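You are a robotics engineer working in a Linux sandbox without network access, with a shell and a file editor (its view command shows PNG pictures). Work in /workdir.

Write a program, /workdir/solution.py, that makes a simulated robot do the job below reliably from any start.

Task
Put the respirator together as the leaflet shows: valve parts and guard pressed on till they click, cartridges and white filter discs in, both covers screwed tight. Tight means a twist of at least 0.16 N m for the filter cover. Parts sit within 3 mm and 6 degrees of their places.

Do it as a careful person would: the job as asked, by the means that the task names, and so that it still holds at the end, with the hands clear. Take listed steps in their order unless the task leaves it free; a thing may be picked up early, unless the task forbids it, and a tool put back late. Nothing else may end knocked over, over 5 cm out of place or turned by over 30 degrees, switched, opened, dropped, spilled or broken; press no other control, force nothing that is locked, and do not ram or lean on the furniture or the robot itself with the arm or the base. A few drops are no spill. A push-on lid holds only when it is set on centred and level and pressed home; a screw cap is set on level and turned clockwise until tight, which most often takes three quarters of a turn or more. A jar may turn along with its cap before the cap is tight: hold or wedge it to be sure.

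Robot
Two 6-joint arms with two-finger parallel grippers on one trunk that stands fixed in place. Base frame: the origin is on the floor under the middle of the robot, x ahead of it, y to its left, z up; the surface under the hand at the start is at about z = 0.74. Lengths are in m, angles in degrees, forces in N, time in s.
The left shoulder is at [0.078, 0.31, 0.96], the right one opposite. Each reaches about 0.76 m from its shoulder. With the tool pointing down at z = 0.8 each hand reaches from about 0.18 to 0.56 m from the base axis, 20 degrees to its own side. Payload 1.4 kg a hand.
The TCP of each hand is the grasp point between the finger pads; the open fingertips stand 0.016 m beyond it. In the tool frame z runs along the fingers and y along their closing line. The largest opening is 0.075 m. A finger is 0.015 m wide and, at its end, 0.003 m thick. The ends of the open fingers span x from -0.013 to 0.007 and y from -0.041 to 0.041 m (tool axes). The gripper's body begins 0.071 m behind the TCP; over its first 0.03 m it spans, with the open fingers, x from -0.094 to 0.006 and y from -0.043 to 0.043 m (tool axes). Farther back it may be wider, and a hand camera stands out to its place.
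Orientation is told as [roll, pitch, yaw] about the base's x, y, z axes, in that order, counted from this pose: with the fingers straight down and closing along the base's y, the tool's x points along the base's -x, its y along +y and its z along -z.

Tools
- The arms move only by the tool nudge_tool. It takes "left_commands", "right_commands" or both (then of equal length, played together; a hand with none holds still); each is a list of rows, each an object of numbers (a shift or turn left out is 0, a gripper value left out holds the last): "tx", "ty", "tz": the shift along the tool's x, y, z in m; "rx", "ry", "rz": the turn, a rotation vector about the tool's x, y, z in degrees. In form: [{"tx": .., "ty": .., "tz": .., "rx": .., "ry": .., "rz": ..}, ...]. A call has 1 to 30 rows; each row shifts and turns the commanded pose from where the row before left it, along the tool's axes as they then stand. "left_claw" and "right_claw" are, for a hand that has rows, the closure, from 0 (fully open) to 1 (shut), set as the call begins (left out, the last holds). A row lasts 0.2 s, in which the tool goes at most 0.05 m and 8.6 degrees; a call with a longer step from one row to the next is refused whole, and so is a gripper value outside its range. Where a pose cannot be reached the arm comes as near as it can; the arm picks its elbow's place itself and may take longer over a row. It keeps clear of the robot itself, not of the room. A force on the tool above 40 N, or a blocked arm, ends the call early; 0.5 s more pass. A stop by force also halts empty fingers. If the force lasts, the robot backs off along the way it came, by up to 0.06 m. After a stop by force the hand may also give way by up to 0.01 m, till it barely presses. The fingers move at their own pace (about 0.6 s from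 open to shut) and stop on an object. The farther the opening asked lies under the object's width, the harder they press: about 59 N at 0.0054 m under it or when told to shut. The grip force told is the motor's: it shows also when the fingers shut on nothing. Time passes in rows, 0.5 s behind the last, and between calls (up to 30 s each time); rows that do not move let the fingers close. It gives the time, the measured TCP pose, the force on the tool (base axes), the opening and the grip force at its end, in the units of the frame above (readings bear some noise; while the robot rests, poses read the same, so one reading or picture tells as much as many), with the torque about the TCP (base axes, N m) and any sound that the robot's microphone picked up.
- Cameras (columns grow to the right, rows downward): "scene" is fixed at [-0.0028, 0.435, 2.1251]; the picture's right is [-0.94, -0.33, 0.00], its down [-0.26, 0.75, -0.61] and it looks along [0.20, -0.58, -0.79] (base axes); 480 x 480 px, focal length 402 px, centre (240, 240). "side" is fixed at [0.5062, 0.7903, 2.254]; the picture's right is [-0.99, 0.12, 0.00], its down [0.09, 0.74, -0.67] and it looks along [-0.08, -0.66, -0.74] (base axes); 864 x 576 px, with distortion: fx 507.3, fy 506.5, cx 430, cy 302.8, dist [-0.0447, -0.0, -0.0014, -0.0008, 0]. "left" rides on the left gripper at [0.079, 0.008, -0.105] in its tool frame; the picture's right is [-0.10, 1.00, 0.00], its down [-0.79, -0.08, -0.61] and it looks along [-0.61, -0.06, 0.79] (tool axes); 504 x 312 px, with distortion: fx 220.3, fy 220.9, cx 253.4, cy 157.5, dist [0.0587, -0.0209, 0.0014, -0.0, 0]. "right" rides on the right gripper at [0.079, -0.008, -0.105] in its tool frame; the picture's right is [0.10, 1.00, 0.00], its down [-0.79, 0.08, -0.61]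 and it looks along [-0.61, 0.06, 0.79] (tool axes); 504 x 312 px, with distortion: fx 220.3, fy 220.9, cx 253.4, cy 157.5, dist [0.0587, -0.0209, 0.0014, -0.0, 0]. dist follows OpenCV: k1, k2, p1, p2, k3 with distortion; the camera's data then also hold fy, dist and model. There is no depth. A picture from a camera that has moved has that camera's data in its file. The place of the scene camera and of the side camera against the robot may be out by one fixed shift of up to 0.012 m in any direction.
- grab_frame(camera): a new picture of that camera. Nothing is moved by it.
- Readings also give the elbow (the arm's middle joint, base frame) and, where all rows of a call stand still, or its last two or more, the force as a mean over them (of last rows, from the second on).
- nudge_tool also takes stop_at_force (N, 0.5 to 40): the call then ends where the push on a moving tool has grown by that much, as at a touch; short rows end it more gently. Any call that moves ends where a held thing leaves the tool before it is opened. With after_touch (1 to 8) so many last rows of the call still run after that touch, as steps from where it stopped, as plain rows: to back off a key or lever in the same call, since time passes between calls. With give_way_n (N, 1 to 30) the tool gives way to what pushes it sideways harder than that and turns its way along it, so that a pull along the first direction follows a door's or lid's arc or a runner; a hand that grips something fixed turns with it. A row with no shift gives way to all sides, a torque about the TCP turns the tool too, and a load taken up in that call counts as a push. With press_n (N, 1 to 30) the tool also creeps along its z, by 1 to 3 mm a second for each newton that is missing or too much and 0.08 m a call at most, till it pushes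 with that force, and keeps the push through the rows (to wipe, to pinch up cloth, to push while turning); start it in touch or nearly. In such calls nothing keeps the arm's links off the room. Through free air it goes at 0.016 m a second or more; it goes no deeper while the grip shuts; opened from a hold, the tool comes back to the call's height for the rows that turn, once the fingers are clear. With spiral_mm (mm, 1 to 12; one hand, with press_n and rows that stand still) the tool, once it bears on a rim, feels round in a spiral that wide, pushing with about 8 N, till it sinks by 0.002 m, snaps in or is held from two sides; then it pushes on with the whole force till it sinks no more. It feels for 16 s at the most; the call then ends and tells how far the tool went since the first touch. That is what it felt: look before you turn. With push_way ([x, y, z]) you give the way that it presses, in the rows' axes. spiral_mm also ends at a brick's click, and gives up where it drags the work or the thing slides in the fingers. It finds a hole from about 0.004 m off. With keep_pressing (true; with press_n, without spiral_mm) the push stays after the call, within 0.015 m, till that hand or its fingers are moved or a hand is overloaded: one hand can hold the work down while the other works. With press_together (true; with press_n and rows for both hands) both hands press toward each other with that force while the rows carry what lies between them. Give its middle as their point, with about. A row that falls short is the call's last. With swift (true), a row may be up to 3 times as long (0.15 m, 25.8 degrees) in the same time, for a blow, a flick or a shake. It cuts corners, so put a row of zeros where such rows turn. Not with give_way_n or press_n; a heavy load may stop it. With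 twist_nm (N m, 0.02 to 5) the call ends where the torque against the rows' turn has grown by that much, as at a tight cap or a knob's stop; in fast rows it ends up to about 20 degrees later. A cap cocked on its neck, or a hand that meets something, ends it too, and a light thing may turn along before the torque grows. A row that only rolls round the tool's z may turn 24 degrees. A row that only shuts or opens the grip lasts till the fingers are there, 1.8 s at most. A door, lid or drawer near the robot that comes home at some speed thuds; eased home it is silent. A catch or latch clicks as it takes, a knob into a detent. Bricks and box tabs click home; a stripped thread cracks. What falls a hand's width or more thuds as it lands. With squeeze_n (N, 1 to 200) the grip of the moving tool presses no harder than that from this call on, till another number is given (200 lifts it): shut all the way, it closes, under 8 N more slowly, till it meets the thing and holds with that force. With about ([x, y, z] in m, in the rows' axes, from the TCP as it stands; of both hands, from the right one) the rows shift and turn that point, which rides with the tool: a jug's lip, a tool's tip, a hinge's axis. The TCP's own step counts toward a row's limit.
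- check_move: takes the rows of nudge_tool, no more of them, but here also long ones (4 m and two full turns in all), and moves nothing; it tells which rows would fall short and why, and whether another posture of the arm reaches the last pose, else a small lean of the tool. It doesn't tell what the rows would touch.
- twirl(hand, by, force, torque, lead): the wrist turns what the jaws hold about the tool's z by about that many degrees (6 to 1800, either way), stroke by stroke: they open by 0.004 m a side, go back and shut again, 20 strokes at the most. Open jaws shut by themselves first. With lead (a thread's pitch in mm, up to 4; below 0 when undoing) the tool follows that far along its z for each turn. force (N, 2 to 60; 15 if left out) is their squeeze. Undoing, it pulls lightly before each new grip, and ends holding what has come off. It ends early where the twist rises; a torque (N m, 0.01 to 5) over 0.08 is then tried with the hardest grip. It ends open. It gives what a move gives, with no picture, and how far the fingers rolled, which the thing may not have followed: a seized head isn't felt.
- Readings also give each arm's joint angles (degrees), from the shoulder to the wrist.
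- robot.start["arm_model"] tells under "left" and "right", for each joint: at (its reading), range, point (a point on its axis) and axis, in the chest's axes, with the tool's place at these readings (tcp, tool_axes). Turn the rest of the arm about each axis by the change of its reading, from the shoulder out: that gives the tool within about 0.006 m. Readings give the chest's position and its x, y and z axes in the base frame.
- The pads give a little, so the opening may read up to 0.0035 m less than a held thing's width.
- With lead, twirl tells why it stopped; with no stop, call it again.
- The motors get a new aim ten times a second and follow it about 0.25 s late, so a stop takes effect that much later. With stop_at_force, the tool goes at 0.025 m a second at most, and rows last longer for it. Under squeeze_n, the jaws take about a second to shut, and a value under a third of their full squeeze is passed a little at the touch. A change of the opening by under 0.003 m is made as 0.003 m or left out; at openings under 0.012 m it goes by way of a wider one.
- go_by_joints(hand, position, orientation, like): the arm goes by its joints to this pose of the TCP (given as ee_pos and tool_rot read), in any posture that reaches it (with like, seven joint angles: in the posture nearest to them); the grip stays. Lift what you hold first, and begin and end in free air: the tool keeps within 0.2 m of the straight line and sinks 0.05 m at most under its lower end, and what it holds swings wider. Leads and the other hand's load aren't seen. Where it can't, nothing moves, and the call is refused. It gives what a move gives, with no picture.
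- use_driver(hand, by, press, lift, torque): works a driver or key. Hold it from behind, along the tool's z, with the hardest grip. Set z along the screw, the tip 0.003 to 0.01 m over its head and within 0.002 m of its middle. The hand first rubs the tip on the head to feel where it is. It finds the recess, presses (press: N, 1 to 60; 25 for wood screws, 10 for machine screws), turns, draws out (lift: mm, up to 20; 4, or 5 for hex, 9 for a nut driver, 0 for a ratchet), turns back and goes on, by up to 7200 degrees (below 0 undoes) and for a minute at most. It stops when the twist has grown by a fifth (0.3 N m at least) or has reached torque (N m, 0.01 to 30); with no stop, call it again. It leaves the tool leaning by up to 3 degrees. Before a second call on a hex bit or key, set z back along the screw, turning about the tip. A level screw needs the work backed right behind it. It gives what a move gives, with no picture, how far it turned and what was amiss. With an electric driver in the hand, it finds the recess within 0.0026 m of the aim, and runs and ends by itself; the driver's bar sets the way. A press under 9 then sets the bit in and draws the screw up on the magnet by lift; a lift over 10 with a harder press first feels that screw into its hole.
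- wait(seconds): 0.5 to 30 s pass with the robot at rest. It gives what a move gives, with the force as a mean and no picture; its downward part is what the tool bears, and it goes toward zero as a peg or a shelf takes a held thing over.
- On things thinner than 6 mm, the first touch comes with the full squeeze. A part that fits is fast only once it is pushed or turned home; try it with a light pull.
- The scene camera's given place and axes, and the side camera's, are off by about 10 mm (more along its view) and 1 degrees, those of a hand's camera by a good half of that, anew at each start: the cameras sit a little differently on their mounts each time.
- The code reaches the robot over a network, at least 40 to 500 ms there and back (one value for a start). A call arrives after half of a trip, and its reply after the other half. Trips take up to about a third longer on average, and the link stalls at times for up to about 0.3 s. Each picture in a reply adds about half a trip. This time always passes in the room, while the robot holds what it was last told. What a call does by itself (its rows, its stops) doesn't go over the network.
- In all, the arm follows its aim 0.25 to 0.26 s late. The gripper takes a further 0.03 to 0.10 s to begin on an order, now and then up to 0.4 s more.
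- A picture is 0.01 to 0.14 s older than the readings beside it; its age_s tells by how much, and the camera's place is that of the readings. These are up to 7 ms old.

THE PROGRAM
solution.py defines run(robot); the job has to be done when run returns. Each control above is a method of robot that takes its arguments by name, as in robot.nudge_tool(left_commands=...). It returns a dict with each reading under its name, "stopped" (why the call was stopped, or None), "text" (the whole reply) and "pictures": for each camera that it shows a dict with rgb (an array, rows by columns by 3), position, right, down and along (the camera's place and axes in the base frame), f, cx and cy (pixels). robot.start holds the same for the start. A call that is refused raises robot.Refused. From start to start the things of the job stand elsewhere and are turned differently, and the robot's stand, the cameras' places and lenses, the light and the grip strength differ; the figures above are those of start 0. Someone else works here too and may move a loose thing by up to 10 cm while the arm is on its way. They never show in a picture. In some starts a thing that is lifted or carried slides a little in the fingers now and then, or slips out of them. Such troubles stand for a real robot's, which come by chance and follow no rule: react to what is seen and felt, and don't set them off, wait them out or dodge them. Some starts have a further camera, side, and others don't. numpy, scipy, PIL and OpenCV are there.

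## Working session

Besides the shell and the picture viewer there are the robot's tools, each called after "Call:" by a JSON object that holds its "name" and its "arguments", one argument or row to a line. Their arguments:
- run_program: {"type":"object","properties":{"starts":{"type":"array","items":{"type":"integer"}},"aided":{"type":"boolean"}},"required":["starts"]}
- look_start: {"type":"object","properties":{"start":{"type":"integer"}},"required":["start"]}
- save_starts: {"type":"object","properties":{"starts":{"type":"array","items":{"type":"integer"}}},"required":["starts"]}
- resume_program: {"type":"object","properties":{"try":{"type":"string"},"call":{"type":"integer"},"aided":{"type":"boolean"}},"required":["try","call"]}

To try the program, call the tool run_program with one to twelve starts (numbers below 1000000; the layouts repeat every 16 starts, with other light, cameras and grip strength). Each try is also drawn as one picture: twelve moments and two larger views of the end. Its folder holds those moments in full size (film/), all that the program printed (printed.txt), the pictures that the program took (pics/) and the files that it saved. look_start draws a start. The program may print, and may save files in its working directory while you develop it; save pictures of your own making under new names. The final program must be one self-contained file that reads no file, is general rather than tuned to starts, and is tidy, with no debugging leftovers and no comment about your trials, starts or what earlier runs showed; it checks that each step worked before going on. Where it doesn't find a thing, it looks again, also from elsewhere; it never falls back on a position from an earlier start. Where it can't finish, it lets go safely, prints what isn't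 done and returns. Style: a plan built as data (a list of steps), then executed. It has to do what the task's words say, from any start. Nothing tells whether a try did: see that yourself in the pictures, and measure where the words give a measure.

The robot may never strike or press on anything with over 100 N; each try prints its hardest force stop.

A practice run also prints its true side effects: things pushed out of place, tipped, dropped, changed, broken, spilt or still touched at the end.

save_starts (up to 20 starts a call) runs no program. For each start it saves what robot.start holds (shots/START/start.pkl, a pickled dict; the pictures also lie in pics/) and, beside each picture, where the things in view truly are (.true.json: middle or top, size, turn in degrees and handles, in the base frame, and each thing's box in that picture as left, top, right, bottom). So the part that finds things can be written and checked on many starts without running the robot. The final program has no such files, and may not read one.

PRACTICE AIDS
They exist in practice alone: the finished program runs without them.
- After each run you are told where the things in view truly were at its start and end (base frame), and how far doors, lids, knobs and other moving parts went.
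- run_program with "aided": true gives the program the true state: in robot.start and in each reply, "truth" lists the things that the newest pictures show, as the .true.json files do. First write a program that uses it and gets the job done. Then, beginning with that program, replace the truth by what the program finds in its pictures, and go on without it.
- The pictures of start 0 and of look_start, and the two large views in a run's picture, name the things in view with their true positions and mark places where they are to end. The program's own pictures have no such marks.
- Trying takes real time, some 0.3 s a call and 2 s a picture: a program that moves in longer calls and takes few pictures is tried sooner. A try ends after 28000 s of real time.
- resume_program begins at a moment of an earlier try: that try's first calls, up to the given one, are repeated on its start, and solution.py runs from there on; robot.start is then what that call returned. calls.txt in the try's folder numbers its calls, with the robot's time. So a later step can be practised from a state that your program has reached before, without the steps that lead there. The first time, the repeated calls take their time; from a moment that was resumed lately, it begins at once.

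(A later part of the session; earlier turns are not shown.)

```bash
cd /workdir && cat src/b_shapes.py src/d_sight.py; cat dev/hooks.py
```

```text
# ---------------------------------------------------------------- the things' shapes

TABLE_Z, BOARD_Z, STAND_Z = 0.740, 0.748, 0.7565
BOARD_HALF = np.array([0.15, 0.33])
BOARD_STANDS = (((-0.095, 0.075), 0.021), ((-0.05, 0.265), 0.02), ((-0.05, -0.265), 0.02))   # places and radii
LEAFLET_LEAN = 34 * DEG
BODY_FRONT, BODY_TOP = 0.155, 0.835

# Each stuff with the mix of red, green and blue that falls off at its border.
# Where two stuffs meet, the one listed first tells what to look for.
DARK = (-0.33, -0.33, -0.33)
STUFFS = {"b": (-1, 0, 1),        # blue
          "o": (1, -1, 0),        # orange
          "t": (-1, 0.5, 0.5),    # teal
          "r": DARK,              # the cartridge's rings and the seat's holes
          "c": (0.6, -0.5, -0.6),  # the cartridge's brown band
          "w": (-0.35, 0, 0.95),  # white, and bright metal
          "n": DARK,              # inside the facepiece's tubes
          "k": DARK,              # black
          "d": (-1, 0, 0.5),      # the facepiece's grey dome
          "x": (0, 0, 0)}         # anything else
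ELSE = len(STUFFS) - 1
CONTRAST = np.array(list(STUFFS.values()), np.float32)


class Lathe:
    """A turned solid. Its profile lists (radius, height) in mm, with a stuff for each stretch;
    'rims' are the corners and 'walls' the stretches that show as outlines; 'fine' rims show only from near."""

    def __init__(self, profile, stuffs, rims=(), walls=(), at=(0, 0, 0), stretch=1.0, fine=()):
        self.profile = np.array(profile, float) * MM
        self.stuffs = np.array([list(STUFFS).index(s) for s in stuffs])
        self.rims, self.walls, self.fine = list(rims), walls, list(fine)
        self.at = np.array(at, float) * MM
        self.scale = np.array([1, stretch, 1])
        self.r0, self.z0 = self.profile[:-1].T
        run, rise = np.diff(self.profile, axis=0).T
        self.rise = np.where(rise == 0, 1e-6, rise)
        self.slope = run / self.rise

    def hit(self, eye, rays):
        """How far along each ray it is met first, and the stuff there."""
        c, d = (eye - self.at) / self.scale, rays / self.scale
        radius, growth = self.r0 + self.slope * (c[2] - self.z0), self.slope * d[:, 2:]
        a = (d[:, :2] ** 2).sum(1, keepdims=True) - growth ** 2
        b = d[:, :2] @ c[:2, None] - radius * growth
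        with np.errstate(all="ignore"):
            root = np.sqrt(b ** 2 - a * (c[:2] @ c[:2] - radius ** 2))
            t = np.stack([(-b - root) / a, (root - b) / a])
            share = (c[2] + t * d[:, 2:] - self.z0) / self.rise
            t = np.where((t > 0) & (share >= 0) & (share <= 1), t, np.inf).min(0)
        return t.min(1), self.stuffs[t.argmin(1)]

    def outline(self, eye, spacing):
        """Points on its rims and silhouettes as seen from the eye, with their tangents."""
        points, tangents = [np.zeros((0, 3))], [np.zeros((0, 3))]
        near = spacing < 5 * MM * np.sqrt(abs(eye[2]) / norm(eye))
        for radius, z in self.profile[self.rims + self.fine if near else self.rims]:
            a = np.linspace(0, 2 * np.pi, int(np.clip(2 * np.pi * radius / spacing, 10, 72)), False)
            points.append(np.c_[radius * np.cos(a), radius * np.sin(a), z + 0 * a])
            tangents.append(np.c_[-np.sin(a), np.cos(a), 0 * a])
        c = eye - self.at
        for i in self.walls:
            cosine = (self.r0[i] + self.slope[i] * (c[2] - self.z0[i])) / max(np.hypot(c[0], c[1]), 1e-6)
            count = int(np.clip(abs(self.rise[i]) / spacing, 1, 12))
            up = (np.arange(count) + 0.5) / count * self.rise[i]
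            for side in (1, -1) if abs(cosine) < 1 else ():
                a = np.arctan2(c[1], c[0]) + side * np.arccos(cosine)
                along = np.array([self.slope[i] * np.cos(a), self.slope[i] * np.sin(a), 1])
                points.append([self.r0[i] * np.cos(a), self.r0[i] * np.sin(a), self.z0[i]] + np.outer(up, along))
                tangents.append(np.tile(along, (count, 1)))
        return np.vstack(points) + self.at, np.vstack(tangents)


def valve_disc(radius, stuff):
    return [Lathe([(0, 12), (6.3, 12), (6.3, 0.8), (radius, 0.8), (radius, 0), (0, 0)], stuff * 5, [1, 3], [1])]


def drum(radius, low, high, stuffs):
    return [Lathe([(0, high), (radius, high), (radius, low), (0, low)], stuffs, [1, 2], [1])]


def mound(radius, height, at, stretch):
    a = np.array([90, 60, 35, 15, 0]) * DEG
    profile = np.c_[radius * np.cos(a), height * np.sin(a)].tolist() + [(radius, -at[2])]
    return Lathe(profile, "ddddd", at=at, stretch=stretch)


CUP_AT = [np.array([48.0, 10.0, 78.0]), np.array([-48.0, 10.0, 78.0])]
PORT_AT = np.array([0, -51.6, 56.6])
PORT, CUPS = ("port",), ("first cup", "second cup")
SITES = {site: at * [MM, MM, 0] for site, at in zip(PORT + CUPS, [PORT_AT] + CUP_AT)}
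RUBBER, KNOB = ("orange", "blue"), 12.6 * MM
RING_RADII = (5, 10, 15, 20, 24.45)
SHAPES = {
    "facepiece": [Lathe([(0, -26), (30.6, -26), (30.6, 0), (31.2, 0), (31.2, -26.2), (27, -26.3), (15, -58)],
                        "nnkkkk", [2, 3, 4], [3], at) for at in CUP_AT]
    + [Lathe([(0, -7), (12.6, -7), (12.6, 0), (16.2, 0), (16.2, -6.4), (19.5, -6.4), (19.5, -25), (19.5, -45)],
             "nnkkkkk", [2, 3, 5], [3, 5], PORT_AT),
       mound(56.4, 35.3, (0, -15.5, 13.5), 0.93), mound(38.4, 56.8, (0, 15.8, 1.6), 1.42)],
    "seat": [Lathe([(0, 22), (2.7, 22), (2.7, 14), (15.1, 14), (15.1, 5), (11.5, 5), (11.5, 0), (0, 0)],
                   "w" * 7, [3, 4, 6], [3, 5])]
    + [Lathe([(0, 14.05), (2.8, 14.05)], "r", [1], at=(8.5 * np.cos(a), 8.5 * np.sin(a), 0))
       for a in np.arange(6) * 60 * DEG],
    "orange": valve_disc(13.5, "o"),
    "guard": drum(19.65, 0, 32.6, "kkk"),
    "blue": valve_disc(15.9, "b"),
    "cartridge": [Lathe([(0, 26)] + [(r + d, 26) for r in RING_RADII for d in (-1, 1)]
                        + [(28.5, 26), (28.9, 24.2), (28.9, 2), (28.9, 0), (0, 0)],
                        "wr" * 5 + "wwcwx", range(11, 14), [12], fine=range(3, 11))],
    "white": drum(28.2, -0.9, 3.2, "www"),
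    "cover": [Lathe([(0, 31.9), (25.4, 31.9), (34.7, 31.9), (34.7, 0), (31.5, 0)], "xttt", [1, 2, 3], [2])],
}
RADIUS = {"facepiece": 0.085, "seat": 0.015, "orange": 0.0135, "guard": 0.02, "blue": 0.016,
          "cartridge": 0.029, "white": 0.0285, "cover": 0.035}
HEIGHT = {"facepiece": 0.078, "seat": 0.022, "orange": 0.012, "guard": 0.034, "blue": 0.012,
          "cartridge": 0.026, "white": 0.006, "cover": 0.033}
# Discs that cover the facepiece seen from above: centre and radius in mm, and whether it stands on them.
FOOTPRINT = [((0, -13, 0), 56, True), ((0, 35, 0), 36, True), (PORT_AT, 20, False)] + [(at, 35, False) for at in CUP_AT]
NAMES = {"facepiece": "facepiece", "seat": "valve seat", "orange": "orange valve disc", "guard": "valve guard",
         "blue": "blue valve disc", "cartridge": "cartridge", "white": "white filter disc", "cover": "filter cover"}

# The right hand's two fingers in mm, with y counted outward from the finger's inner face:
# the edges that its camera sees, and the other corners.
FINGER_EDGES = np.array([
    [[-30.14, 0.25, -13.63], [-7.53, -0.04, 13.23], [3.88, 0.17, 14.04], [5.58, 2.04, 13.04],
     [4.61, 7.58, -13.64], [4.44, 19.8, -42.6]],
    [[-26.88, 0.38, -10.78], [-6.53, -0.04, 13.73], [5.0, 0.05, 14.33], [5.84, 1.87, 13.45],
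     [6.6, 6.54, -14.96], [7.72, 17.55, -43.87]]])
FINGER_BACK = np.array([[-59, 0, -47], [-59, 10, -47], [6, 0, -66], [6, 24, -66], [6, 22, -48], [-59, 0, -66]])


def finger_points(hand, which, opening, corners):
    """Corners of a finger in the tool's frame."""
    points = np.array(corners) * MM + [0, opening / 2, 0]
    return points * [1, (1 - 2 * which) * SIDE[hand], 1]


def box(low, high):
    return np.array([[x, y, z] for x in (low[0], high[0]) for y in (low[1], high[1]) for z in (low[2], high[2])]) * MM


def hand_hulls(hand, opening):
    """Convex lumps that make up a hand, in the tool's frame: fingers, carriage, rail, motor and camera."""
    lumps = []
    for which, edges in enumerate(FINGER_EDGES):
        lumps.append(finger_points(hand, which, opening, np.vstack([edges[:5], [[6, 0, -14]]])))
        lumps.append(finger_points(hand, which, opening, np.vstack([edges[[0, 4, 5]], [[6, 0, -14]], FINGER_BACK])))
    half = opening / 2 / MM + 26
    return lumps + [box((-88, -half, -75), (6, half, -47)), box((-94, -43, -101), (6, 43, -66)),
                    box((-74, -30, -170), (-14, 30, -101)), box((66, -24, -133), (101, 24, -100))]


def filled(lump, steps=5):
    """Points all over a convex lump."""
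    i, j = np.triu_indices(len(lump), 1)
    shares = np.arange(1, steps)[:, None, None] / steps
    return np.vstack([lump, (lump[i] * shares + lump[j] * (1 - shares)).reshape(-1, 3)])

# ---------------------------------------------------------------- measuring in pictures

def sample(image, pixels, how=cv2.INTER_LINEAR):
    return cv2.remap(image, pixels.astype(np.float32), None, how, borderMode=cv2.BORDER_REPLICATE)


class View:
    """One picture of a hand camera."""

    def __init__(self, tool, picture, tools):
        self.tool, self.camera, self.belief = tool, tool.camera, tool.belief
        self.rgb = picture["rgb"].astype(np.float32)
        self.size = np.array(self.rgb.shape[1::-1])
        self.focal = np.array([picture["f"], picture.get("fy", picture["f"])])
        self.centre = np.array([picture["cx"], picture["cy"]]) - 0.5
        self.dist = np.array(picture.get("dist", np.zeros(5)), float)
        self.tools, self.q = tools, tool.q
        self.blind = np.zeros(self.rgb.shape[:2], np.uint8)
        self.found = {}     # for each thing, which points of its outline were found

    @property
    def eye(self):
        """Where the camera was, by what is known of the arm now."""
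        return forward(self.tool.hand, self.q + self.tool.error[:6])[0] @ self.camera.local

    def project(self, points):
        """Pixels of points given in the camera's frame."""
        x, y = np.moveaxis(points[..., :2] / np.maximum(points[..., 2:], 0.004), -1, 0)
        k1, k2, p1, p2, k3 = self.dist
        r = np.minimum(x * x + y * y, 2.2)
        scale = 1 + r * (k1 + r * (k2 + r * k3)) + np.clip(2 * (p1 * y + p2 * x), -0.02, 0.02)
        return np.stack([x * scale + p2 * r, y * scale + p1 * r], -1) * self.focal + self.centre

    def rays(self, pixels):
        """Directions in the camera's frame."""
        rays = np.c_[(pixels - self.centre) / self.focal, np.ones(len(pixels))]
        for _ in range(4):
            rays[:, :2] += (pixels - self.project(rays)) / self.focal
        return rays

    def flow(self, pose, points):
        """Pixels of a thing's points, and how they move with a step of its pose in the camera's frame."""
        pixels = self.project(pose(points))
        moves = [self.project(pose.nudged(step * 1e-5)(points)) - pixels for step in np.eye(6)]
        return pixels, np.stack(moves, -1) * 1e5

    def mask_hands(self):
        """Blinds the picture where a hand or the other arm is in the way."""
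        self.blind[:] = 0
        to_camera = self.camera.pose.inv()
        for tool in self.tools:
            lumps = hand_hulls(tool.hand, tool.opening)
            if tool is self.tool:
                lumps = map(tool.pose, lumps[:4] + [box((-94, -62, -130), (7, 62, -60))])
            else:
                joints = forward(tool.hand, tool.q + tool.error[:6])[2]
                cube = box((-35,) * 3, (35,) * 3)
                lumps = [*map(tool.pose, lumps + [box((-10, -30, -150), (100, 30, -85))]),
                         *(np.vstack([joints[i] + cube, joints[j] + cube]) for i, j in ((1, 2), (2, 3), (3, 5)))]
            for lump in lumps:
                points = to_camera(filled(lump, 6))
                points = points[points[:, 2] > 0.008]
                if len(points) > 2:
                    cv2.fillConvexPoly(self.blind, cv2.convexHull(self.project(points).round().astype(np.int32)), 1)
        self.blind[[0, -1]] = self.blind[:, [0, -1]] = 1
        self.blind = cv2.dilate(self.blind, np.ones((7, 7), np.uint8))

    def open_at(self, pixels):
        return sample(self.blind, pixels.reshape(len(pixels), -1, 2), cv2.INTER_NEAREST).reshape(pixels.shape[:-1]) == 0

    def cast(self, rays, own=None, own_pose=None):
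        """For rays in the camera's frame: how far they go, what stuff they meet and whether it is the own part's."""
        far, stuff, mine = np.full(len(rays), np.inf), np.full(len(rays), ELSE), np.zeros(len(rays), bool)
        units = rays / np.linalg.norm(rays, axis=1, keepdims=True)
        to_camera = self.camera.pose.inv()
        for part in self.belief.parts:
            riding = part.firm and part.parent is own
            pose = own_pose if part is own else own_pose @ part.local if riding else to_camera @ part.pose
            middle = pose(UP * HEIGHT[part.kind] / 2)
            near = np.flatnonzero(middle @ middle - (units @ middle) ** 2 < RADIUS[part.kind] ** 2 * 1.2
                                  + HEIGHT[part.kind] ** 2 / 4)
            unsquash = np.linalg.inv(part.squash)
            for lathe in SHAPES[part.kind] if len(near) else ():
                t, met = lathe.hit(pose.inv().t @ unsquash, rays[near] @ pose.R @ unsquash)
                first = t < far[near]
                far[near[first]], stuff[near[first]], mine[near[first]] = t[first], met[first], part is own or riding
        return far, stuff, mine

    def normals(self, pose, points, tangents):
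        along = self.project(pose(points + 1e-5 * tangents)) - self.project(pose(points))
        return along[:, ::-1] * [1, -1] / np.maximum(np.linalg.norm(along, axis=1, keepdims=True), 1e-12)

    def outline(self, part, pose):
        """The borders of a part that should show at this pose in the camera's frame: their points,
        their normals in the picture, pointing away from the telling stuff, and that stuff."""
        spacing = 3 * max(pose.t[2], 0.08) / self.focal[0]
        points, tangents = [], []
        for piece in [part] + [each for each in self.belief.parts if each.firm and each.parent is part]:
            local = Pose() if piece is part else piece.local
            for lathe in SHAPES[piece.kind]:
                places, ways = lathe.outline(np.linalg.solve(piece.squash, (pose @ local).inv().t), spacing)
                points.append(local(places @ piece.squash))
                tangents.append(ways @ piece.squash @ local.R.T)
        points, tangents = np.vstack(points), np.vstack(tangents)
        pixels, normals = self.project(pose(points)), self.normals(pose, points, tangents)
        inside = (pose(points)[:, 2] > 0.02) & (np.abs(pixels - self.centre) < self.size / 2 + 20).all(1)
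        points, pixels, normals = points[inside], pixels[inside], normals[inside]
        if not len(points):
            return points, normals, np.zeros(0, int)
        rays = np.vstack([pose(points), self.rays(pixels - 0.3 * normals), self.rays(pixels + 0.3 * normals)])
        far, stuff, mine = (each.reshape(3, -1) for each in self.cast(rays, part, pose))
< truncated lines 272-283 >
...izes = root @ modes[:4].T / sizes[:4], sizes[:4]
        best, reach = np.zeros(4), np.minimum(3.5 * sizes, 45)
        while reach.max() > 1.6:
            pitch = 1.0
            while np.prod(2 * (reach // pitch) + 1) > 2500:
                pitch *= 1.2
            grid = np.meshgrid(*[np.arange(-(r // pitch), r // pitch + 1) * pitch for r in reach])
            tries = best + np.stack(grid, -1).reshape(-1, 4)
            places = pixels + np.einsum("nij,hj->hni", flow @ steps, tries)
            soft = cv2.GaussianBlur(self.rgb, (0, 0), 0.6 * pitch)
            aside = normals * max(1.2, 0.8 * pitch)
            fall = ((sample(soft, places - aside) - sample(soft, places + aside)) * CONTRAST[stuffs]).sum(-1)
            score = (np.tanh(fall / 20) * self.open_at(places)).mean(1) - 0.004 * ((tries / sizes) ** 2).sum(1)
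            best, reach = tries[score.argmax()], np.minimum(reach, 1.5 * pitch)
        return steps @ best

    def borders(self, pixels, normals, stuffs, reach):
        """How far along each normal the nearest fitting border lies, and how strong it is."""
        offsets = np.arange(-reach - 1.5, reach + 1.6, 0.25)
        places = pixels[:, None] + offsets[:, None] * normals[:, None]
        profile = (sample(self.rgb, places, cv2.INTER_CUBIC) * CONTRAST[stuffs][:, None]).sum(-1)
        fall = -4 * gaussian_filter1d(profile, 2.5, axis=1, order=1, mode="nearest")[:, 5:-5]
        before, at, after = fall[:, :-2], fall[:, 1:-1], fall[:, 2:]
        offsets = offsets[6:-6]
        score = np.where((at > before) & (at >= after), at, 0) * np.exp(-0.5 * (offsets / reach) ** 2)
        pick = np.arange(len(score)), score.argmax(1)
        bend = np.minimum(before[pick] - 2 * at[pick] + after[pick], -1e-6)
        found = offsets[pick[1]] + np.clip(0.125 * (before[pick] - after[pick]) / bend, -0.2, 0.2)
        return found, np.where(score[pick] > 2, at[pick], 0)

    def fit(self, thing, outline, sigmas=None, least=None, count=0):
        """Lays an outline onto the picture and tells the filter if enough of it is found: the more,
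        the less sure its place was. Returns whether it was, or None where too little of it is in sight.
        With sigmas, it is sought only that far from its place; least and count are the share and the
        number of its points that must be found."""
        prior = thing.against(self.camera)[0]
        if sigmas is None:
            spread = thing.spread(self.camera)
        else:
            root = turned(self.camera.pose.R.T, np.diag(sigmas))
            spread = root @ root.T
        points, normals, stuffs = outline(prior)
        if len(points) < 10 or self.open_at(self.project(prior(points))).sum() < 10:
            return None
        flow = self.flow(prior, points)[1].reshape(-1, 6)
        unsure = np.sqrt(np.mean(np.sum(flow @ spread * flow, 1)))
        least = least or np.interp(unsure, [1.5, 5], [0.5, 0.6] if len(points) > 150 else [0.55, 0.72])
        step = self.snap(prior, spread, points, normals, stuffs)
        points, normals, stuffs = outline(prior.nudged(step))
        if len(points) < 10:
            return None
        certainty = np.linalg.inv(spread + 1e-12 * np.eye(6))
        for reach in (3, 2.5, 1.75, 1.5):
            pose = prior.nudged(step)
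            pixels, flow = self.flow(pose, points)
            offsets, strength = self.borders(pixels, normals, stuffs, reach)
            shown = self.open_at(pixels)
            # Besides the pose, each stuff may look a little too wide, and the whole a little shifted.
            slack = np.c_[(stuffs[:, None] == np.unique(stuffs)) * 0.35, normals * 0.2]
            rows = np.c_[np.einsum("ni,nij->nj", normals, flow), slack]
            weights = shown * np.clip(strength / 12, 0, 1) ** 2 / 0.45 ** 2 / (1 + (offsets / (0.35 * reach)) ** 2)
            A, b = rows.T * weights @ rows, rows.T * weights @ offsets
            through = A[:6, 6:] @ np.linalg.inv(A[6:, 6:] + np.eye(slack.shape[1]))
            A, b = A[:6, :6] - through @ A[6:, :6], b[:6] - through @ b[6:]
            step = step + np.linalg.solve(A + certainty, b - certainty @ step)
        if shown.sum() < max(10, 0.25 * len(shown)):
            return None
        found = self.found[thing] = ((strength > 2.5) & (np.abs(offsets) < 1.1))[shown]
        if step @ certainty @ step > 45 or found.mean() < least or found.sum() < count:
            return False
        sizes, ways = np.linalg.eigh(A)
        sizes = np.sqrt(np.maximum(sizes, 1e-3))
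        self.belief.observe(thing, self.camera, pose, (ways * sizes).T, ways.T @ b / sizes)
        return True

    def measure(self, part, *demands, **more):
        return self.fit(part, lambda pose: self.outline(part, pose), *demands, **more)

    def measure_fingers(self):
        """The empty, open fingers tell how the camera sits on its hand."""
        tool = self.tool
        stations = np.r_[np.linspace(0.05, 0.95, 14), 1.2, 1.5, 1.8, 2.5, np.linspace(3.08, 3.9, 8), np.linspace(4.1, 4.9, 12)]
        points, tangents = [], []
        for which, edges in enumerate(FINGER_EDGES):
            corners = finger_points(tool.hand, which, tool.opening, edges)
            along = np.diff(corners, axis=0)[stations.astype(int)]
            points.append(corners[stations.astype(int)] + along * (stations % 1)[:, None])
            tangents.append(along * (1 - 2 * which) * SIDE[tool.hand])
        points, tangents = np.vstack(points), np.vstack(tangents)
        black = np.full(len(points), list(STUFFS).index("k"))
        self.blind[:] = 0
        self.fit(tool, lambda pose: (points, self.normals(pose, points, tangents), black))
        self.mask_hands()
import pickle,os,time,traceback,sys
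np.set_printoptions(precision=1,suppress=True,linewidth=220)
KIND={'respirator facepiece':'facepiece','valve seat':'seat','orange valve disc':'orange','valve guard':'guard','blue valve disc':'blue','filter cartridge':'cartridge','white filter disc':'white','filter cover':'cover'}
LOG=open('log.txt','w')
def note(*a): print(*a,file=LOG,flush=True)
class Spy:
    def __init__(s,robot): s.robot=robot; s.start=robot.start; s.Refused=robot.Refused; s.n=0; s.seen=[]; s.log=[('start',{},s.slim(robot.start))]; s.eat(robot.start)
    def slim(s,r):
        r=dict(r)
        if r.get('pictures'): r['pictures']={c:{**p,'rgb':cv2.imencode('.png',p['rgb'][...,::-1])[1].tobytes()} for c,p in r['pictures'].items()}
        return r
    def eat(s,r):
        if r.get('truth'): s.seen=r['truth']
    def __getattr__(s,name):
        f=getattr(s.robot,name)
        def g(**kw):
            try: r=f(**kw)
            except s.Refused as e: s.log.append((name,kw,{'refused':str(e)})); note('   REFUSED',name,e); raise
            s.n+=1; s.eat(r); s.log.append((name,kw,s.slim(r)))
            extra={k:v for k,v in r.items() if k not in('pictures','truth','text','taken','stops so far','time','chest position','chest axes') and not k.startswith(('left_','right_')) and 'joints allow' not in k and v is not None}
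            if extra and name!='check_move': note('   #%d'%s.n,name,extra)
            return r
        return g
    def save(s): pickle.dump(s.log,open('log.pkl','wb'))
def overlay(v,name,sc=2):
    im=cv2.resize(np.clip(255*(v.rgb/255)**0.75*(1-0.15*v.blind[...,None]),0,255).astype(np.uint8),None,fx=sc,fy=sc,interpolation=cv2.INTER_CUBIC)
    for p in v.belief.parts:
        pose=p.against(v.camera)[0]; X,n,s=v.outline(p,pose)
        if len(X):
            for u in v.project(pose(X)): cv2.circle(im,tuple(np.round((u+.5)*sc-.5).astype(int)),0,(255,0,0),-1)
    cv2.imwrite(name+'.jpg',im[::-1,::-1,::-1])
def truth_of(sc,part):
    c=[t for t in sc.robot.seen if KIND.get(t['name'])==part.kind]
    return min(c,key=lambda t:norm(t['centre']-part.middle)) if c else None
def f1(v): return '('+' '.join('%.1f'%x for x in v)+')'
def f0(v): return '('+' '.join('%.0f'%x for x in v)+')'
def yaw(R): return np.degrees(np.arctan2(R[1,0],R[0,0]))
def tilt(R): return np.degrees(np.arccos(min(1,R[2,2])))
def describe(sc,part):
    f=sc.face; t=truth_of(sc,part); tf=truth_of(sc,f); s=part.kind[:4]; rel=part.against(f)[0]
    site=min(SITES.values(),key=lambda x:norm(x[:2]-rel.t[:2]))
    if part is not f and norm(site[:2]-rel.t[:2])<0.015:
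        s+=' on'+f1((rel.t-site)*1000)+' t%.1f'%tilt(rel.R)
        if t and tf: s+=' true'+f1((rot(-UP*tf['yaw']*DEG)@(np.array(t['centre'])-tf['centre'])+[0,0,0.039-HEIGHT[part.kind]/2]-site)*1000)+' t%d'%t['tilt']+(' y%d'%((t['yaw']-tf['yaw'])%360) if part.kind=='cover' else '')
    else:
        s+=f0(part.middle*1000)+' t%.0f'%tilt(part.pose.R)+(' y%.0f'%yaw(part.pose.R) if part is f else '')
        if t: s+=' err'+f0((part.middle-t['centre'])*1000)+' t%d'%t['tilt']+(' y%d'%t['yaw'] if part is f else '')
    return s
SHARES={}
_measure=View.measure
def measure_(v,part,*a,**k):
    r=_measure(v,part,*a,**k)
    if not a: SHARES.setdefault(part,[]).append('-' if r is None else '%d%s'%(100*v.found[part].mean(),'' if r else '!'))
    return r
View.measure=measure_
_watch=watch
def watch(sc,arm,*parts,**k):
    SHARES.clear(); fr=sys._getframe(2); bad=True
    try: r=_watch(sc,arm,*parts,**k); bad=False; return r
    finally:
        note('#%d %s:%d %s'%(sc.robot.n,fr.f_code.co_name,fr.f_lineno,arm.hand[0]),' | '.join(describe(sc,p)+' s'+','.join(SHARES.get(p,[])) for p in parts+tuple(q for q in sc.parts if q not in parts and (q is arm.held or q.site and not q.firm))),'F'+f0(sc.reply.get(arm.hand+'_mean force',arm.reading('ft_force'))),'w%.1f'%(1000*arm.tool.opening))
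        if bad: overlay(sc.view,'v%04d'%sc.robot.n)
_look=Scene.look
def look_(sc,arm,search=False):
    r=_look(sc,arm,search)
    if search: note('#%d search %s'%(sc.robot.n,arm.hand[0]),' '.join('%s%d/%d'%(p.kind[:2],p.seen,p.missed) for p in sc.parts if not p.site))
    return r
Scene.look=look_
def traced(name,say=lambda *a,**k:''):
    f=globals()[name]
    def g(*a,**k):
        sc=next((x for x in a if isinstance(x,Scene)),None) or a[0].scene
        note('>> #%d %s'%(sc.robot.n,name),say(*a,**k),'t=%.0f real=%.0f'%(sc.reply['time'],time.time()-T0))
        if name in('fit','tighten'): STATES[sc.robot.n]=dump_state(sc)
        try: return f(*a,**k)
        except Trouble as e: note('!! #%d %s: %s'%(sc.robot.n,name,e)); raise
    globals()[name]=g; return f,g
T0=time.time(); STATES={}; RESUME=None
def dump_state(sc):
    F=sc.belief.frames; ix=lambda x:None if x is None else F.index(x)
    fr=[{k:(('@',v.t.copy(),v.R.copy()) if isinstance(v,Pose) else v) for k,v in vars(f).items() if k not in('belief','parent','camera','slot')} for f in F]
    return dict(cov=sc.belief.cov.copy(),fr=fr,par=[ix(f.parent) for f in F],held={h:ix(a.held) for h,a in sc.arms.items()},ground=sc.ground,cmd={h:(a.command.t,a.command.R,a.command_known) for h,a in sc.arms.items()})
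def load_state(sc,d):
    F=sc.belief.frames; sc.belief.cov=d['cov']; sc.ground=d['ground']; sc.board=Pose()
    for f,v,p in zip(F,d['fr'],d['par']):
        vars(f).update({k:Pose(x[1],x[2]) if isinstance(x,tuple) else x for k,x in v.items()}); f.parent=None if p is None else F[p]
    for h,a in sc.arms.items():
        a.held=None if d['held'][h] is None else F[d['held'][h]]; a.command=Pose(*d['cmd'][h][:2]); a.command_known=d['cmd'][h][2]
        note('resumed',h,'joints off',(inverse(h,read_pose(sc.reply,h))[0]-a.tool.q)/DEG)
swap=dict([traced('take',lambda sc,g:'%s %s lean %d turn %d cost %.1f'%(g.arm.hand,g.part.kind,g.lean,(g.heading-g.arm.bearing(g.part.pose.t))/DEG,g.cost)),
  traced('put_down',lambda sc,a,p,*z:f0(p.t*1000)),traced('lower_in',lambda sc,a,s:s+' in hand'+f1(a.held.local.t*1000)+f0(a.held.local.R[:,2]*57.3)),traced('press_home'),traced('catch_thread'),traced('set_fork'),traced('stroke',lambda sc,s,c,o,**k:'%s lean %d %d deg, turned %d fork %d'%(s.arm.hand,s.lean,(s.first-s.last)/DEG+.5,c.turned/DEG,s.fork[2])),traced('recover'),traced('find'),
  traced('fit',lambda sc,s:s.text),traced('tighten')])
PLAN=[s._replace(skill=swap.get(s.skill,s.skill),finish=swap.get(s.finish,s.finish)) for s in PLAN]
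_trim=Arm.trim
def trim_(arm,pose,point,*a,**k):
    n=arm.scene.robot.n; m0=arm.miss(pose,point); m=_trim(arm,pose,point,*a,**k); b=rot(-UP*arm.bearing(pose.t)); note('     trim',f1(b@m0*1000),'->',f1(b@m*1000),arm.scene.robot.n-n); return m
Arm.trim=trim_
def wrap_(name):
    f=getattr(Arm,name)
    def g(arm,pose,point,*a,**k):
        n=arm.scene.robot.n; m0=arm.miss(pose,point); r=f(arm,pose,point,*a,**k); b=rot(-UP*arm.bearing(pose.t))
        if arm.scene.robot.n>n: note('     '+name,f1(b@m0*1000),'->',f1(b@arm.miss(pose,point)*1000),arm.scene.robot.n-n)
        return r
    setattr(Arm,name,g)
wrap_('line_up'); wrap_('sink')
_send=Arm.send
def send_(arm,*a,**k):
    p=arm.tool.pose
    try: return _send(arm,*a,**k)
    finally:
        who=sys._getframe(1).f_code.co_name; sc=arm.scene
        if who in('press_home','sweep','relax','come_round','catch_thread'):
            t=truth_of(sc,sc.face); note('     #%d %s'%(sc.robot.n,who),'F'+f1(sc.reply.get(arm.hand+'_mean force',arm.reading('ft_force'))),'Tz %.2f'%arm.reading('torque')[2],'moved'+f1((arm.tool.pose.t-p.t)*1000),'yaw %.0f'%yaw(arm.tool.pose.R@p.R.T),'w%.1f'%(1000*arm.tool.opening),'g%.0f'%arm.reading('grip_force'))
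Arm.send=send_
OPS=[]; DEPTH=[0]; SC=[]
def ident(x):
    sc=SC[0]
    if isinstance(x,Part): return ('@part',sc.parts.index(x))
    if isinstance(x,Tool): return ('@tool',x.hand)
    if isinstance(x,Arm): return ('@arm',x.hand)
    if isinstance(x,Belief): return ('@belief',0)
    if isinstance(x,Scene): return ('@scene',0)
    if isinstance(x,Pose): return ('@pose',x.t.copy(),x.R.copy())
    return x
def recorded(owner,name):
    f=getattr(owner,name) if owner else globals()[name]
    def g(*a,**k):
        if SC and not DEPTH[0]:
            sc=SC[0]; fr=sys._getframe(1)
            OPS.append((name,len(sc.robot.log),[ident(x) for x in a],k,[(p.site,p.seen,p.firm) for p in sc.parts],{h:ident(x.held) for h,x in sc.arms.items()},fr.f_code.co_name,fr.f_lineno))
        DEPTH[0]+=1
        try: return f(*a,**k)
        finally: DEPTH[0]-=1
    if owner: setattr(owner,name,g)
    else: globals()[name]=g
for o,n in ((Frame,'loosen'),(Frame,'hand_to'),(Frame,'restart'),(Scene,'look'),(Scene,'level'),(Scene,'settle'),(Belief,'observe'),(None,'watch')): recorded(o,n)
_tloosen=Tool.loosen
_init=Scene.__init__
def init_(sc,robot):
    _init(sc,robot)
    if RESUME:
        import base64,zlib; load_state(sc,pickle.loads(zlib.decompress(base64.b85decode(RESUME))))
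    STATES['first']=dump_state(sc); SC.append(sc)
Scene.__init__=init_
_run=run
def run(robot):
    spy=Spy(robot)
    try: _run(spy)
    except Exception: note(traceback.format_exc()); raise
    finally: note('END real=%.0f calls=%d'%(time.time()-T0,spy.n)); spy.save(); pickle.dump((OPS,SC[0].ground),open('ops.pkl','wb')); pickle.dump(STATES,open('states.pkl','wb'))
```

```bash
cd /workdir && cat dev/p_ik.py; ls runs | tail -20; cat dev/res.py dev/ed.py dev/build.py; cat dev/jq.py; cat dev/lg.sh
```

```text
import pickle
def run(robot):
    sc=Scene(robot); out=[]; rng=np.random.default_rng(int(1e4*robot.start['left_ee_pos'][0]))
    for hand,q0 in (('left',[20,38,68,62,87,3]),('right',[10,15,100,66,90,40])):
        arm=sc.arms[hand]; q0=np.array(q0)*DEG
        arm.travel(forward(hand,q0)[0],z=0.88)
        J=lambda:np.delete(sc.reply[hand+'_joint angles'],2)*DEG
        for i in range(110):
            q=J(); s=rng.uniform(0.2,1.7,6)*np.array([0.7,1.4,0.9,1,1,1])*DEG*np.where(rng.random(6)<0.5+(q0-q)/(4*DEG),1,-1)
            s*=np.array([[0,0,0,1,1,0],[1,0,1,0,0,1],[0,1,0,0,0,0],[0,0,0,1,1,0],[0,0,0,1,1,0]][i%5])
            p=forward(hand,q+s)[0]; p0=read_pose(sc.reply,hand)
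            sc.call('go_by_joints',hand=hand,position=p.t.tolist(),orientation=Rotation.from_matrix(p.R@POINTING_DOWN).as_euler('xyz',degrees=True).tolist(),like=np.insert((q+s)/DEG,2,0).tolist())
            out.append((hand,q/DEG,s/DEG,(J()-q)/DEG,p0.step_to(read_pose(sc.reply,hand)),(J()-arm.tool.q)/DEG))
        arm.command_known=False; arm.command=read_pose(sc.reply,hand); sc.park(arm)
    pickle.dump(out,open('ik.pkl','wb'))
023_start1
024_start1
025_start1
026_start1
027_start12
028_start1
029_start1
029_start4
030_start16
030_start18
030_start19
030_start21
030_start22
030_start23
031_start23
032_start23
033_start23
034_start16
034_start23
034_start5
"""res.py run call [extra.py] : builds solution.py so that it resumes this run at this call"""
import sys,os,pickle,base64,zlib; sys.path.insert(0,'/workdir/dev'); os.environ['FIRMW']='1'
RUN,n=sys.argv[1],int(sys.argv[2]); cache=f'/tmp/state_{RUN}_{n}.pkl'
if os.path.exists(f'/workdir/runs/{RUN}/states.pkl'): st=pickle.load(open(f'/workdir/runs/{RUN}/states.pkl','rb'))[n]
elif os.path.exists(cache): st=pickle.load(open(cache,'rb'))
else:
    from replay import *
    sc=replay(RUN,n)
    for p in sc.parts: p.firm=bool(p.site)
    src=open('/workdir/dev/jq.py').read(); exec(src[src.index('def track'):src.index('if __name__')])
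    for h,a in sc.arms.items(): a.command=[c for k,_,c,_,_ in track(RUN,h) if k<=n][-1]; a.command_known=True
    st=dump_state(sc); pickle.dump(st,open(cache,'wb')); print([(p.kind,p.site,p.seen) for p in sc.parts])
import build
open('/workdir/solution.py','w').write(build.source('z',['/workdir/dev/hooks.py']+sys.argv[3:])+'\nRESUME=%r\n'%base64.b85encode(zlib.compress(pickle.dumps(st))))
def edit(f,*pairs):
    s=open(f).read()
    for a,b in pairs:
        assert s.count(a)==1,(f,a[:60],s.count(a)); s=s.replace(a,b)
    open(f,'w').write(s)
def between(f,a,b):
    s=open(f).read(); i=s.index(a); return s[i:s.index(b,i)]
import glob,sys
def source(upto='z',extra=()):
    return '\n'.join(open(f).read() for f in sorted(glob.glob('/workdir/src/?_*.py')) if f.split('/')[-1][0]<=upto)+''.join('\n'+open(f).read() for f in extra)
def load(upto='z'):
    import types; m=types.ModuleType('S'); sys.modules['S']=m; open('/tmp/S.py','w').write(source(upto)); exec(compile(source(upto),'/tmp/S.py','exec'),m.__dict__); return m
if __name__=='__main__':
    open('/workdir/solution.py','w').write(source(sys.argv[1] if len(sys.argv)>1 else 'z',sys.argv[2:]))
import sys; sys.path.insert(0,'/workdir/dev')
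import build,pickle; S=build.load('z'); from S import *
np.set_printoptions(precision=1,suppress=True,linewidth=200)
def track(run,hand):
    L=pickle.load(open(f'/workdir/runs/{run}/log.pkl','rb')); n=0; cmd=read_pose(L[0][2],hand); last=L[0][2]
    import os
    if os.path.exists(f'/workdir/runs/{run}/states.pkl'): cmd=Pose(*pickle.load(open(f'/workdir/runs/{run}/states.pkl','rb'))['first']['cmd'][hand][:2])
    for name,kw,r in L[1:]:
        n+='refused' not in r
        if name=='go_by_joints' and kw['hand']==hand and 'refused' not in r: cmd=read_pose(last,hand); yield n,name,cmd,r,''
        if name=='nudge_tool' and hand+'_commands' in kw and 'refused' not in r:
            for x in kw[hand+'_commands']:
                m=np.array([x.get(k,0) for k in ROW_KEYS]); cmd=cmd@Pose(m[:3],rot(m[3:]*DEG))
            why=r['stopped'] or next((k for k in r if 'out of reach' in k),None)
            if why: cmd=read_pose(r,hand)
            yield n,len(kw[hand+'_commands']),cmd,r,why or ''
        if 'time' in r: last=r
if __name__=='__main__':
    run,hand,a,b=sys.argv[1],sys.argv[2],int(sys.argv[3]),int(sys.argv[4])
    for n,rows,cmd,r,why in track(run,hand):
        if a<=n<=b:
            p=read_pose(r,hand); q=inverse(hand,p)[0]; print(n,rows,'q',' '.join('%.2f'%x for x in q/DEG),' lag',' '.join('%5.2f'%x for x in (inverse(hand,cmd)[0]-q)/DEG),why[:150])
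#!/bin/bash
# lg.sh run from to : log lines between call numbers
awk -v a=$2 -v b=$3 '{ if (match($0,/#[0-9]+/)) n=substr($0,RSTART+1,RLENGTH-1)+0; if (n>=a && n<=b) print }' /workdir/runs/$1/log.txt | sed -E 's/face\([^|]*err\([^)]*\) (t[0-9]+ y-?[0-9]+)/f \1/; s/lower_in/li/; s/^ +/ /' | cut -c1-${4:-170}
```

```bash
cd /workdir && cat src/e_find.py; sed -n 108,126p src/d_sight.py; cat dev/t31.py dev/replay.py
```

```text
# ---------------------------------------------------------------- finding things in pictures

CELL = 2 * MM
GRID_X, GRID_Y = 0.1 + np.arange(350) * CELL, -0.6 + np.arange(600) * CELL
GRID = np.dstack(np.meshgrid(GRID_X, GRID_Y, indexing="ij"))
COMPASS = np.c_[np.cos(np.arange(16) * np.pi / 8), np.sin(np.arange(16) * np.pi / 8)]
# How a round thing stands out: the mix of log red, green and blue that is higher on it and by how much,
# the radii that show this colour, a radius just outside, and the heights of its top and its foot (mm).
LOOKS = {"blue": ((-0.3, -0.7, 1), 0.4, (0, 10), 20, 3, 0),
         "orange": ((1, -1, 0), 0.25, (0, 8), 18, 3, 0),
         "cover": ((-1, 1, 0), 0.5, (29,), 40, 32, 0),
         "white": ((0, 0, 1), 0.3, (0, 12, 23), 34, 3, -3),
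         "seat": ((0, 0, 1), 0.2, (3, 13), 20, 14, 0),
         "guard": ((-0.3, -0.4, -0.3), 0.4, (0, 16), 25, 33, 0),
         "cup": ((-1, 0, 0), 0.5, (14, 26), 37, 0, -34),
         "port": ((-1, 0, 0), 0.4, (6, 13), 24, 0, -20)}


def moved(image, offset):
    """A map whose cells hold what lies at this offset from them."""
    shift = np.float32([[1, 0, -offset[1] / CELL], [0, 1, -offset[0] / CELL]])
    return cv2.warpAffine(image, shift, image.shape[::-1], flags=cv2.INTER_NEAREST, borderValue=np.nan)


class Overhead:
    """A view laid flat, to search it for things that stand upright."""

    def __init__(self, view):
        self.view, self.eye = view, view.eye
        self.logs = np.log(view.rgb + 10)

    def flat(self, image, z, zoom=1):
        """The image on the plane at height z; not a number where it does not show that."""
        points = self.eye.inv()(np.insert(GRID[2::5, 2::5], 2, z, axis=2))
        pixels = cv2.resize(self.view.project(points).astype(np.float32), None, fx=5 * zoom, fy=5 * zoom)
        depth = cv2.resize(points[..., 2].astype(np.float32), None, fx=5 * zoom, fy=5 * zoom)
        hidden = (sample(self.view.blind, pixels, cv2.INTER_NEAREST) > 0) | (depth < 0.05) | (depth > 0.5)
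        return np.where(hidden, np.float32("nan"), sample(image, pixels))

    def rings(self, z):
        """How much the picture looks like circles within circles round each cell."""
        grey = self.flat(self.logs.mean(2), z, 2)
        slope = cv2.Sobel(grey, -1, 0, 1) + 1j * cv2.Sobel(grey, -1, 1, 0)
        with np.errstate(invalid="ignore"):
            grain = np.nan_to_num(slope ** 2 / (np.abs(slope) ** 2 + 0.15 ** 2))
        offsets = np.arange(-13, 14)[:, None] + 1j * np.arange(-13, 14)
        kernel = (np.abs(np.abs(offsets) - 7.5) < 5) * np.exp(2j * np.angle(offsets))
        return sum(cv2.filter2D(cv2.resize(part(grain), None, fx=0.5, fy=0.5, interpolation=cv2.INTER_AREA), -1, part(kernel))
                   for part in (np.real, np.imag)) / np.abs(kernel).sum()

    def likeness(self, kind, z):
        """For each cell, from 0 to about 1: how much it looks as if such a thing stood there with its foot at z."""
        if kind == "cartridge":
            return self.rings(z + HEIGHT[kind]) / 0.6
        mix, step, inner, outer, top, foot = LOOKS[kind]
        colour = self.logs @ np.float32(mix)
        upper, lower = self.flat(colour, z + top * MM), self.flat(colour, z + foot * MM)
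        total, count = 0, 0
        for way in COMPASS * MM:
            inside = np.min([moved(upper, way * radius) for radius in inner], 0)
            facing = (self.eye.t[0] - GRID_X[:, None]) * way[0] + (self.eye.t[1] - GRID_Y) * way[1] > 0
            rise = inside - np.where(facing, moved(lower, way * outer), moved(upper, way * outer))
            total, count = total + np.nan_to_num(np.clip(rise / step, 0, 1)), count + np.isfinite(rise)
        return cv2.GaussianBlur(total / np.maximum(count, 14), (0, 0), 1)

    def places(self, kind):
        """The likeliest poses of a loose part."""
        z = BOARD_Z + (0.005 if kind == "white" else -0.001)
        score = self.likeness(kind, z)
        peaks = (score >= 0.72) & (score == cv2.dilate(score, np.ones((21, 21))))
        return [Pose([*place, z]) for place in GRID[peaks][np.argsort(-score[peaks])[:4]]]

    def facepiece_places(self, tops):
        """The likeliest pose of the facepiece, given for each site what shows there and at what height."""
        maps = {top: self.likeness(top[0], BOARD_Z + top[1]) for top in set(tops.values())}
        best, places = 0.6, []
        for yaw in np.arange(0, 360, 5) * DEG:
            turn = rot(UP * yaw)
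            scores = np.nan_to_num([moved(maps[top], turn @ SITES[site]) for site, top in tops.items()])
            score = (scores.sum(0) + scores.min(0)) / 4
            if score.max() > best:
                best, places = score.max(), [Pose([*GRID.reshape(-1, 2)[score.argmax()], BOARD_Z], turn)]
        return places


def find_furniture(views):
    """From the survey's views: the board's pose, and a height map of all that stays in its place."""
    stack = np.array([[each.flat(each.logs[..., colour].copy(), BOARD_Z) for colour in range(3)]
                      for each in map(Overhead, views)])
    red, green, blue = np.ma.median(np.ma.masked_invalid(stack), axis=0).filled(0)
    wood, best = np.clip(red - blue, 0.1, 0.4), -np.inf
    offsets = np.dstack(np.meshgrid(np.arange(-110, 111), np.arange(-180, 181), indexing="ij")) * CELL
    for yaw in np.arange(-12, 12.1, 0.5) * DEG:
        turn = rot(UP * yaw)
        kernel = np.float32((np.abs(offsets @ turn[:2, :2]) < BOARD_HALF).all(2))
        score = cv2.filter2D(wood, -1, kernel / kernel.sum(), borderType=cv2.BORDER_CONSTANT)
        if score.max() > best:
            best, board = score.max(), Pose([*GRID.reshape(-1, 2)[score.argmax()], BOARD_Z], turn)

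    local = (GRID - board.t[:2]) @ board.R[:2, :2]
    on_board = (np.abs(local) < BOARD_HALF).all(2)
    heights = np.where(on_board, BOARD_Z, TABLE_Z)
    for place, radius in BOARD_STANDS:
        heights[np.linalg.norm(local - place, axis=2) < radius] = STAND_Z
    heights[GRID_X < BODY_FRONT] = BODY_TOP

    behind = (local[..., 0] > BOARD_HALF[0] + 0.004) & (np.abs(local[..., 1]) < 0.35)
    paper = cv2.morphologyEx(np.uint8(behind & (blue > np.median(green[on_board]) - 0.08)), cv2.MORPH_OPEN, np.ones((5, 25)))
    x, y = local[(paper > 0) if paper.sum() > 1500 else behind].T
    foot = np.percentile(x, 0.5)
    ends = np.percentile(y[x < foot + 0.03], [0, 100]) + [-0.01, 0.01]
    slope = np.clip((local[..., 0] - foot) / np.tan(LEAFLET_LEAN), 0, 0.27)
    leaflet = TABLE_Z + slope * (local[..., 1] > ends[0]) * (local[..., 1] < ends[1])
    return board, np.float32(np.maximum(heights, leaflet))
        points, pixels, normals = points[inside], pixels[inside], normals[inside]
        if not len(points):
            return points, normals, np.zeros(0, int)
        rays = np.vstack([pose(points), self.rays(pixels - 0.3 * normals), self.rays(pixels + 0.3 * normals)])
        far, stuff, mine = (each.reshape(3, -1) for each in self.cast(rays, part, pose))
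        behind = stuff[1] < stuff[2]
        shown = (far[0] > 0.992) & (stuff[1] != stuff[2]) & (mine[1] | mine[2])
        return points[shown], np.where(behind[:, None], normals, -normals)[shown], stuff[1:].min(0)[shown]

    def snap(self, pose, spread, points, normals, stuffs):
        """The step, among those that the spread allows, which lays an outline best onto the picture."""
        some = slice(None, None, 1 + len(points) // 90)
        points, normals, stuffs = points[some], normals[some], stuffs[some]
        pixels, flow = self.flow(pose, points)
        root = np.linalg.cholesky(spread + 1e-12 * np.eye(6))
        _, sizes, modes = np.linalg.svd((flow @ root).reshape(-1, 6) / np.sqrt(len(points)), full_matrices=False)
        steps, sizes = root @ modes[:4].T / sizes[:4], sizes[:4]
        best, reach = np.zeros(4), np.minimum(3.5 * sizes, 45)
        while reach.max() > 1.6:
from replay import *
import types
H=open('/workdir/dev/hooks.py').read()
RUN='031_start23'
sts=pickle.load(open(f'/workdir/runs/{RUN}/states.pkl','rb')); L=pickle.load(open(f'/workdir/runs/{RUN}/log.pkl','rb'))
L=[x for x in L if 'refused' not in x[2]]
def scene_at(n):
    rb=types.SimpleNamespace(start=[x[2] for x in L[:n+1] if 'time' in x[2]][-1],seen=[]); sc=Scene(rb); load_state(sc,sts[n]); return sc,rb
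def run_to(sc,rb,n0,n1,search=True):
    for n in range(n0+1,n1+1):
        name,kw,r=L[n]
        if name=='grab_frame':
            c=kw['camera']; p=r['pictures'][c]; rb.seen=r['truth']
            rb.grab_frame=lambda camera:{'pictures':{c:{**p,'rgb':cv2.imdecode(np.frombuffer(p['rgb'],np.uint8),1)[...,::-1]}}}
            SHARES.clear(); sh=sc.look(sc.arms[c],search); yield n,c,sh
        elif 'time' in r: rb.any=lambda:r; sc.call('any')
if __name__=='__main__':
    sc,rb=scene_at(1018); print('spread',np.sqrt(np.diag(sc.face.spread()))/doubt(1,1))
    for n,c,sh in run_to(sc,rb,1018,1034):
        print(n,c,describe(sc,sc.face),sc.face.seen,sc.face.missed,{p.kind:s for p,s in SHARES.items()},[SHARES.get(p) for p in sc.covers],[(f0(p.t*1000),round(yaw(p.R))) for p in Overhead(sc.view).facepiece_places(sc.tops())]); overlay(sc.view,'/tmp/o%d'%n,1)
    print(sc.tops())
"""replay.py run [upto] : re-runs the estimator on a logged try with the present sources; writes /tmp/rp_<run>.txt and .pkl"""
import sys,os,pickle,io; sys.path.insert(0,'/workdir/dev')
import build; S=build.load('z')
src=open('/workdir/dev/hooks.py').read(); src=src[:src.index('_watch=watch')].replace("LOG=open('log.txt','w')","")
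exec(src,S.__dict__); H=open('/workdir/dev/hooks.py').read(); exec(H[H.index('def dump_state'):H.index('swap=dict')],S.__dict__); S.note=lambda *a:None; from S import *
def replay(run,upto=10**9,each=None,out=None,since='first'):
    L=pickle.load(open(f'/workdir/runs/{run}/log.pkl','rb')); OPS,ground=pickle.load(open(f'/workdir/runs/{run}/ops.pkl','rb'))
    class R:
        start=L[0][2]; i=1; seen=[]; n=0
        def next(s):
            name,kw,r=L[s.i]; s.i+=1; s.n+='refused' not in r
            if r.get('truth'): s.seen=r['truth']
            return name,r
        def grab_frame(s,camera):
            name,r=s.next(); assert name=='grab_frame'; p=r['pictures'][camera]
            return {'pictures':{camera:{**p,'rgb':cv2.imdecode(np.frombuffer(p['rgb'],np.uint8),1)[...,::-1]}}}
        def any(s): return s.cur
    rb=R(); sc=Scene(rb); sc.ground=ground; rec=[]; fresh={}
    if run>='031' and (st:=pickle.load(open(f'/workdir/runs/{run}/states.pkl','rb'))[since])['ground'] is not None:
        while since!='first' and rb.n<since:
            nm,r=rb.next()
            if 'time' in r: rb.cur=r; sc.call('any')
        load_state(sc,st)
    OPS=[o for o in OPS if o[1]>rb.i or since=='first']
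    def obj(x):
        if isinstance(x,tuple) and x and isinstance(x[0],str) and x[0][0]=='@':
            return {'@part':lambda:sc.parts[x[1]],'@tool':lambda:sc.arms[x[1]].tool,'@arm':lambda:sc.arms[x[1]],'@scene':lambda:sc,'@belief':lambda:sc.belief,'@pose':lambda:Pose(x[1],x[2])}[x[0]]()
        return x
    for name,at,a,k,state,held,who,line in OPS:
        if sum('refused' not in x[2] for x in L[1:at])>=upto+(each is not None): break
        while rb.i<at:
            nm,r=rb.next()
            if 'time' in r: rb.cur=r; sc.call('any')
        if rb.n>upto: break
        a=[obj(x) for x in a]
        for p,st in zip(sc.parts,state):
            was=p.firm; p.site=st[0]; p.firm=st[2] if len(st)>2 else bool(p.site and p.kind!='cover' and fresh.get(p,0)<=0)
            if run<'031' and p.kind=='white' and p.site and not getattr(p,'pinned',0) and who not in('leave_on','let_go'):
                p.pinned=1; p.restart(Pose([*p.local.t[:2],0.0935]),doubt((0.7,0.7,0.2),0.2) if not os.environ.get('FIRMW') else doubt(0,0),sc.face)
            if os.environ.get('FIRMW') and getattr(p,'pinned',0) and p.site: p.firm=True
        if run<'031' and os.environ.get('CALM') and who=='lower_in' and name=='loosen' and (h:=next(x.held for x in sc.arms.values() if x.held)).against(sc.face)[0].t[2]>{'cover':.082,'white':.097,'cartridge':.08,'guard':.06}.get(h.kind,0): continue
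        for h,x in held.items(): sc.arms[h].held=obj(x)
        if name=='restart': fresh[a[0]]=2
        if name=='watch':
            SHARES.clear(); bad=''
            try: S.watch(*a,**k)
            except Trouble as e: bad=' !!'
            for p in fresh: fresh[p]-=1
            txt='#%d %s %s '%(rb.n,who,a[1].hand[0])+' | '.join(describe(sc,p)+' s'+','.join(SHARES.get(p,[])) for p in a[2:]+[q for q in sc.parts if q not in a[2:] and (q is a[1].held or who=='leave_on' and q.site and not q.firm)])+bad
            if out: print(txt,file=out,flush=True)
            if each: each(sc,who,a[1],a[2:]+[q for q in sc.parts if q not in a[2:] and (q is a[1].held or who=='leave_on' and q.site and not q.firm)],bad)
        else:
            getattr(a[0],name)(*a[1:],**k)
            if name=='look' and out: print('#%d search'%rb.n,' '.join('%s%d/%d'%(p.kind[:2],p.seen,p.missed) for p in sc.parts if not p.site),file=out,flush=True)
    while rb.n<upto<10**9 and rb.i<len(L):
        nm,r=rb.next()
        if 'time' in r: rb.cur=r; sc.call('any')
    return sc
def true_rel(sc,part):
    t=truth_of(sc,part); tf=truth_of(sc,sc.face)
    if t and tf: return rot(-UP*tf['yaw']*DEG)@(np.array(t['centre'])-tf['centre'])+[0,0,0.039-HEIGHT[part.kind]/2]
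def biases(run,upto=10**9):
    rows=[]
    def each(sc,who,arm,parts,bad):
        for p in parts:
            if p is not sc.face and p.parent is not None and (tr:=true_rel(sc,p)) is not None and tr[2]<0.105 and tr[2]>0.045:
                rel=p.against(sc.face)[0]; d=sc.face.pose.R@(rel(UP*HEIGHT[p.kind]/2)-UP*HEIGHT[p.kind]/2-tr); b=arm.bearing(p.pose.t)
                if truth_of(sc,sc.face)['tilt']==0: rows.append((p.kind,'held' if p is arm.held else 'on',arm.hand,rot(-UP*b)@d*1000,np.mean(sc.view.found.get(p,np.nan)),np.mean(sc.view.found.get(sc.face,np.nan))))
    replay(run,upto,each,open('/tmp/rp_%s.txt'%run,'w')); pickle.dump(rows,open('/tmp/rp_%s.pkl'%run,'wb')); return rows
def table(rows):
    for key in dict.fromkeys(r[:3] for r in rows):
        x=[r for r in rows if r[:3]==key]; d=np.array([r[3] for r in x]); print('%-9s %-4s %-5s n%3d  out/side/z'%(*key,len(x)),f1(d.mean(0)),'sd',f1(d.std(0)),'share min %.2f face %.2f'%(np.nanmin([r[4] for r in x]+[1]),np.nanmin([r[5] for r in x]+[1])))
if __name__=='__main__':
    table(biases(sys.argv[1],int(sys.argv[2]) if len(sys.argv)>2 else 10**9))
```

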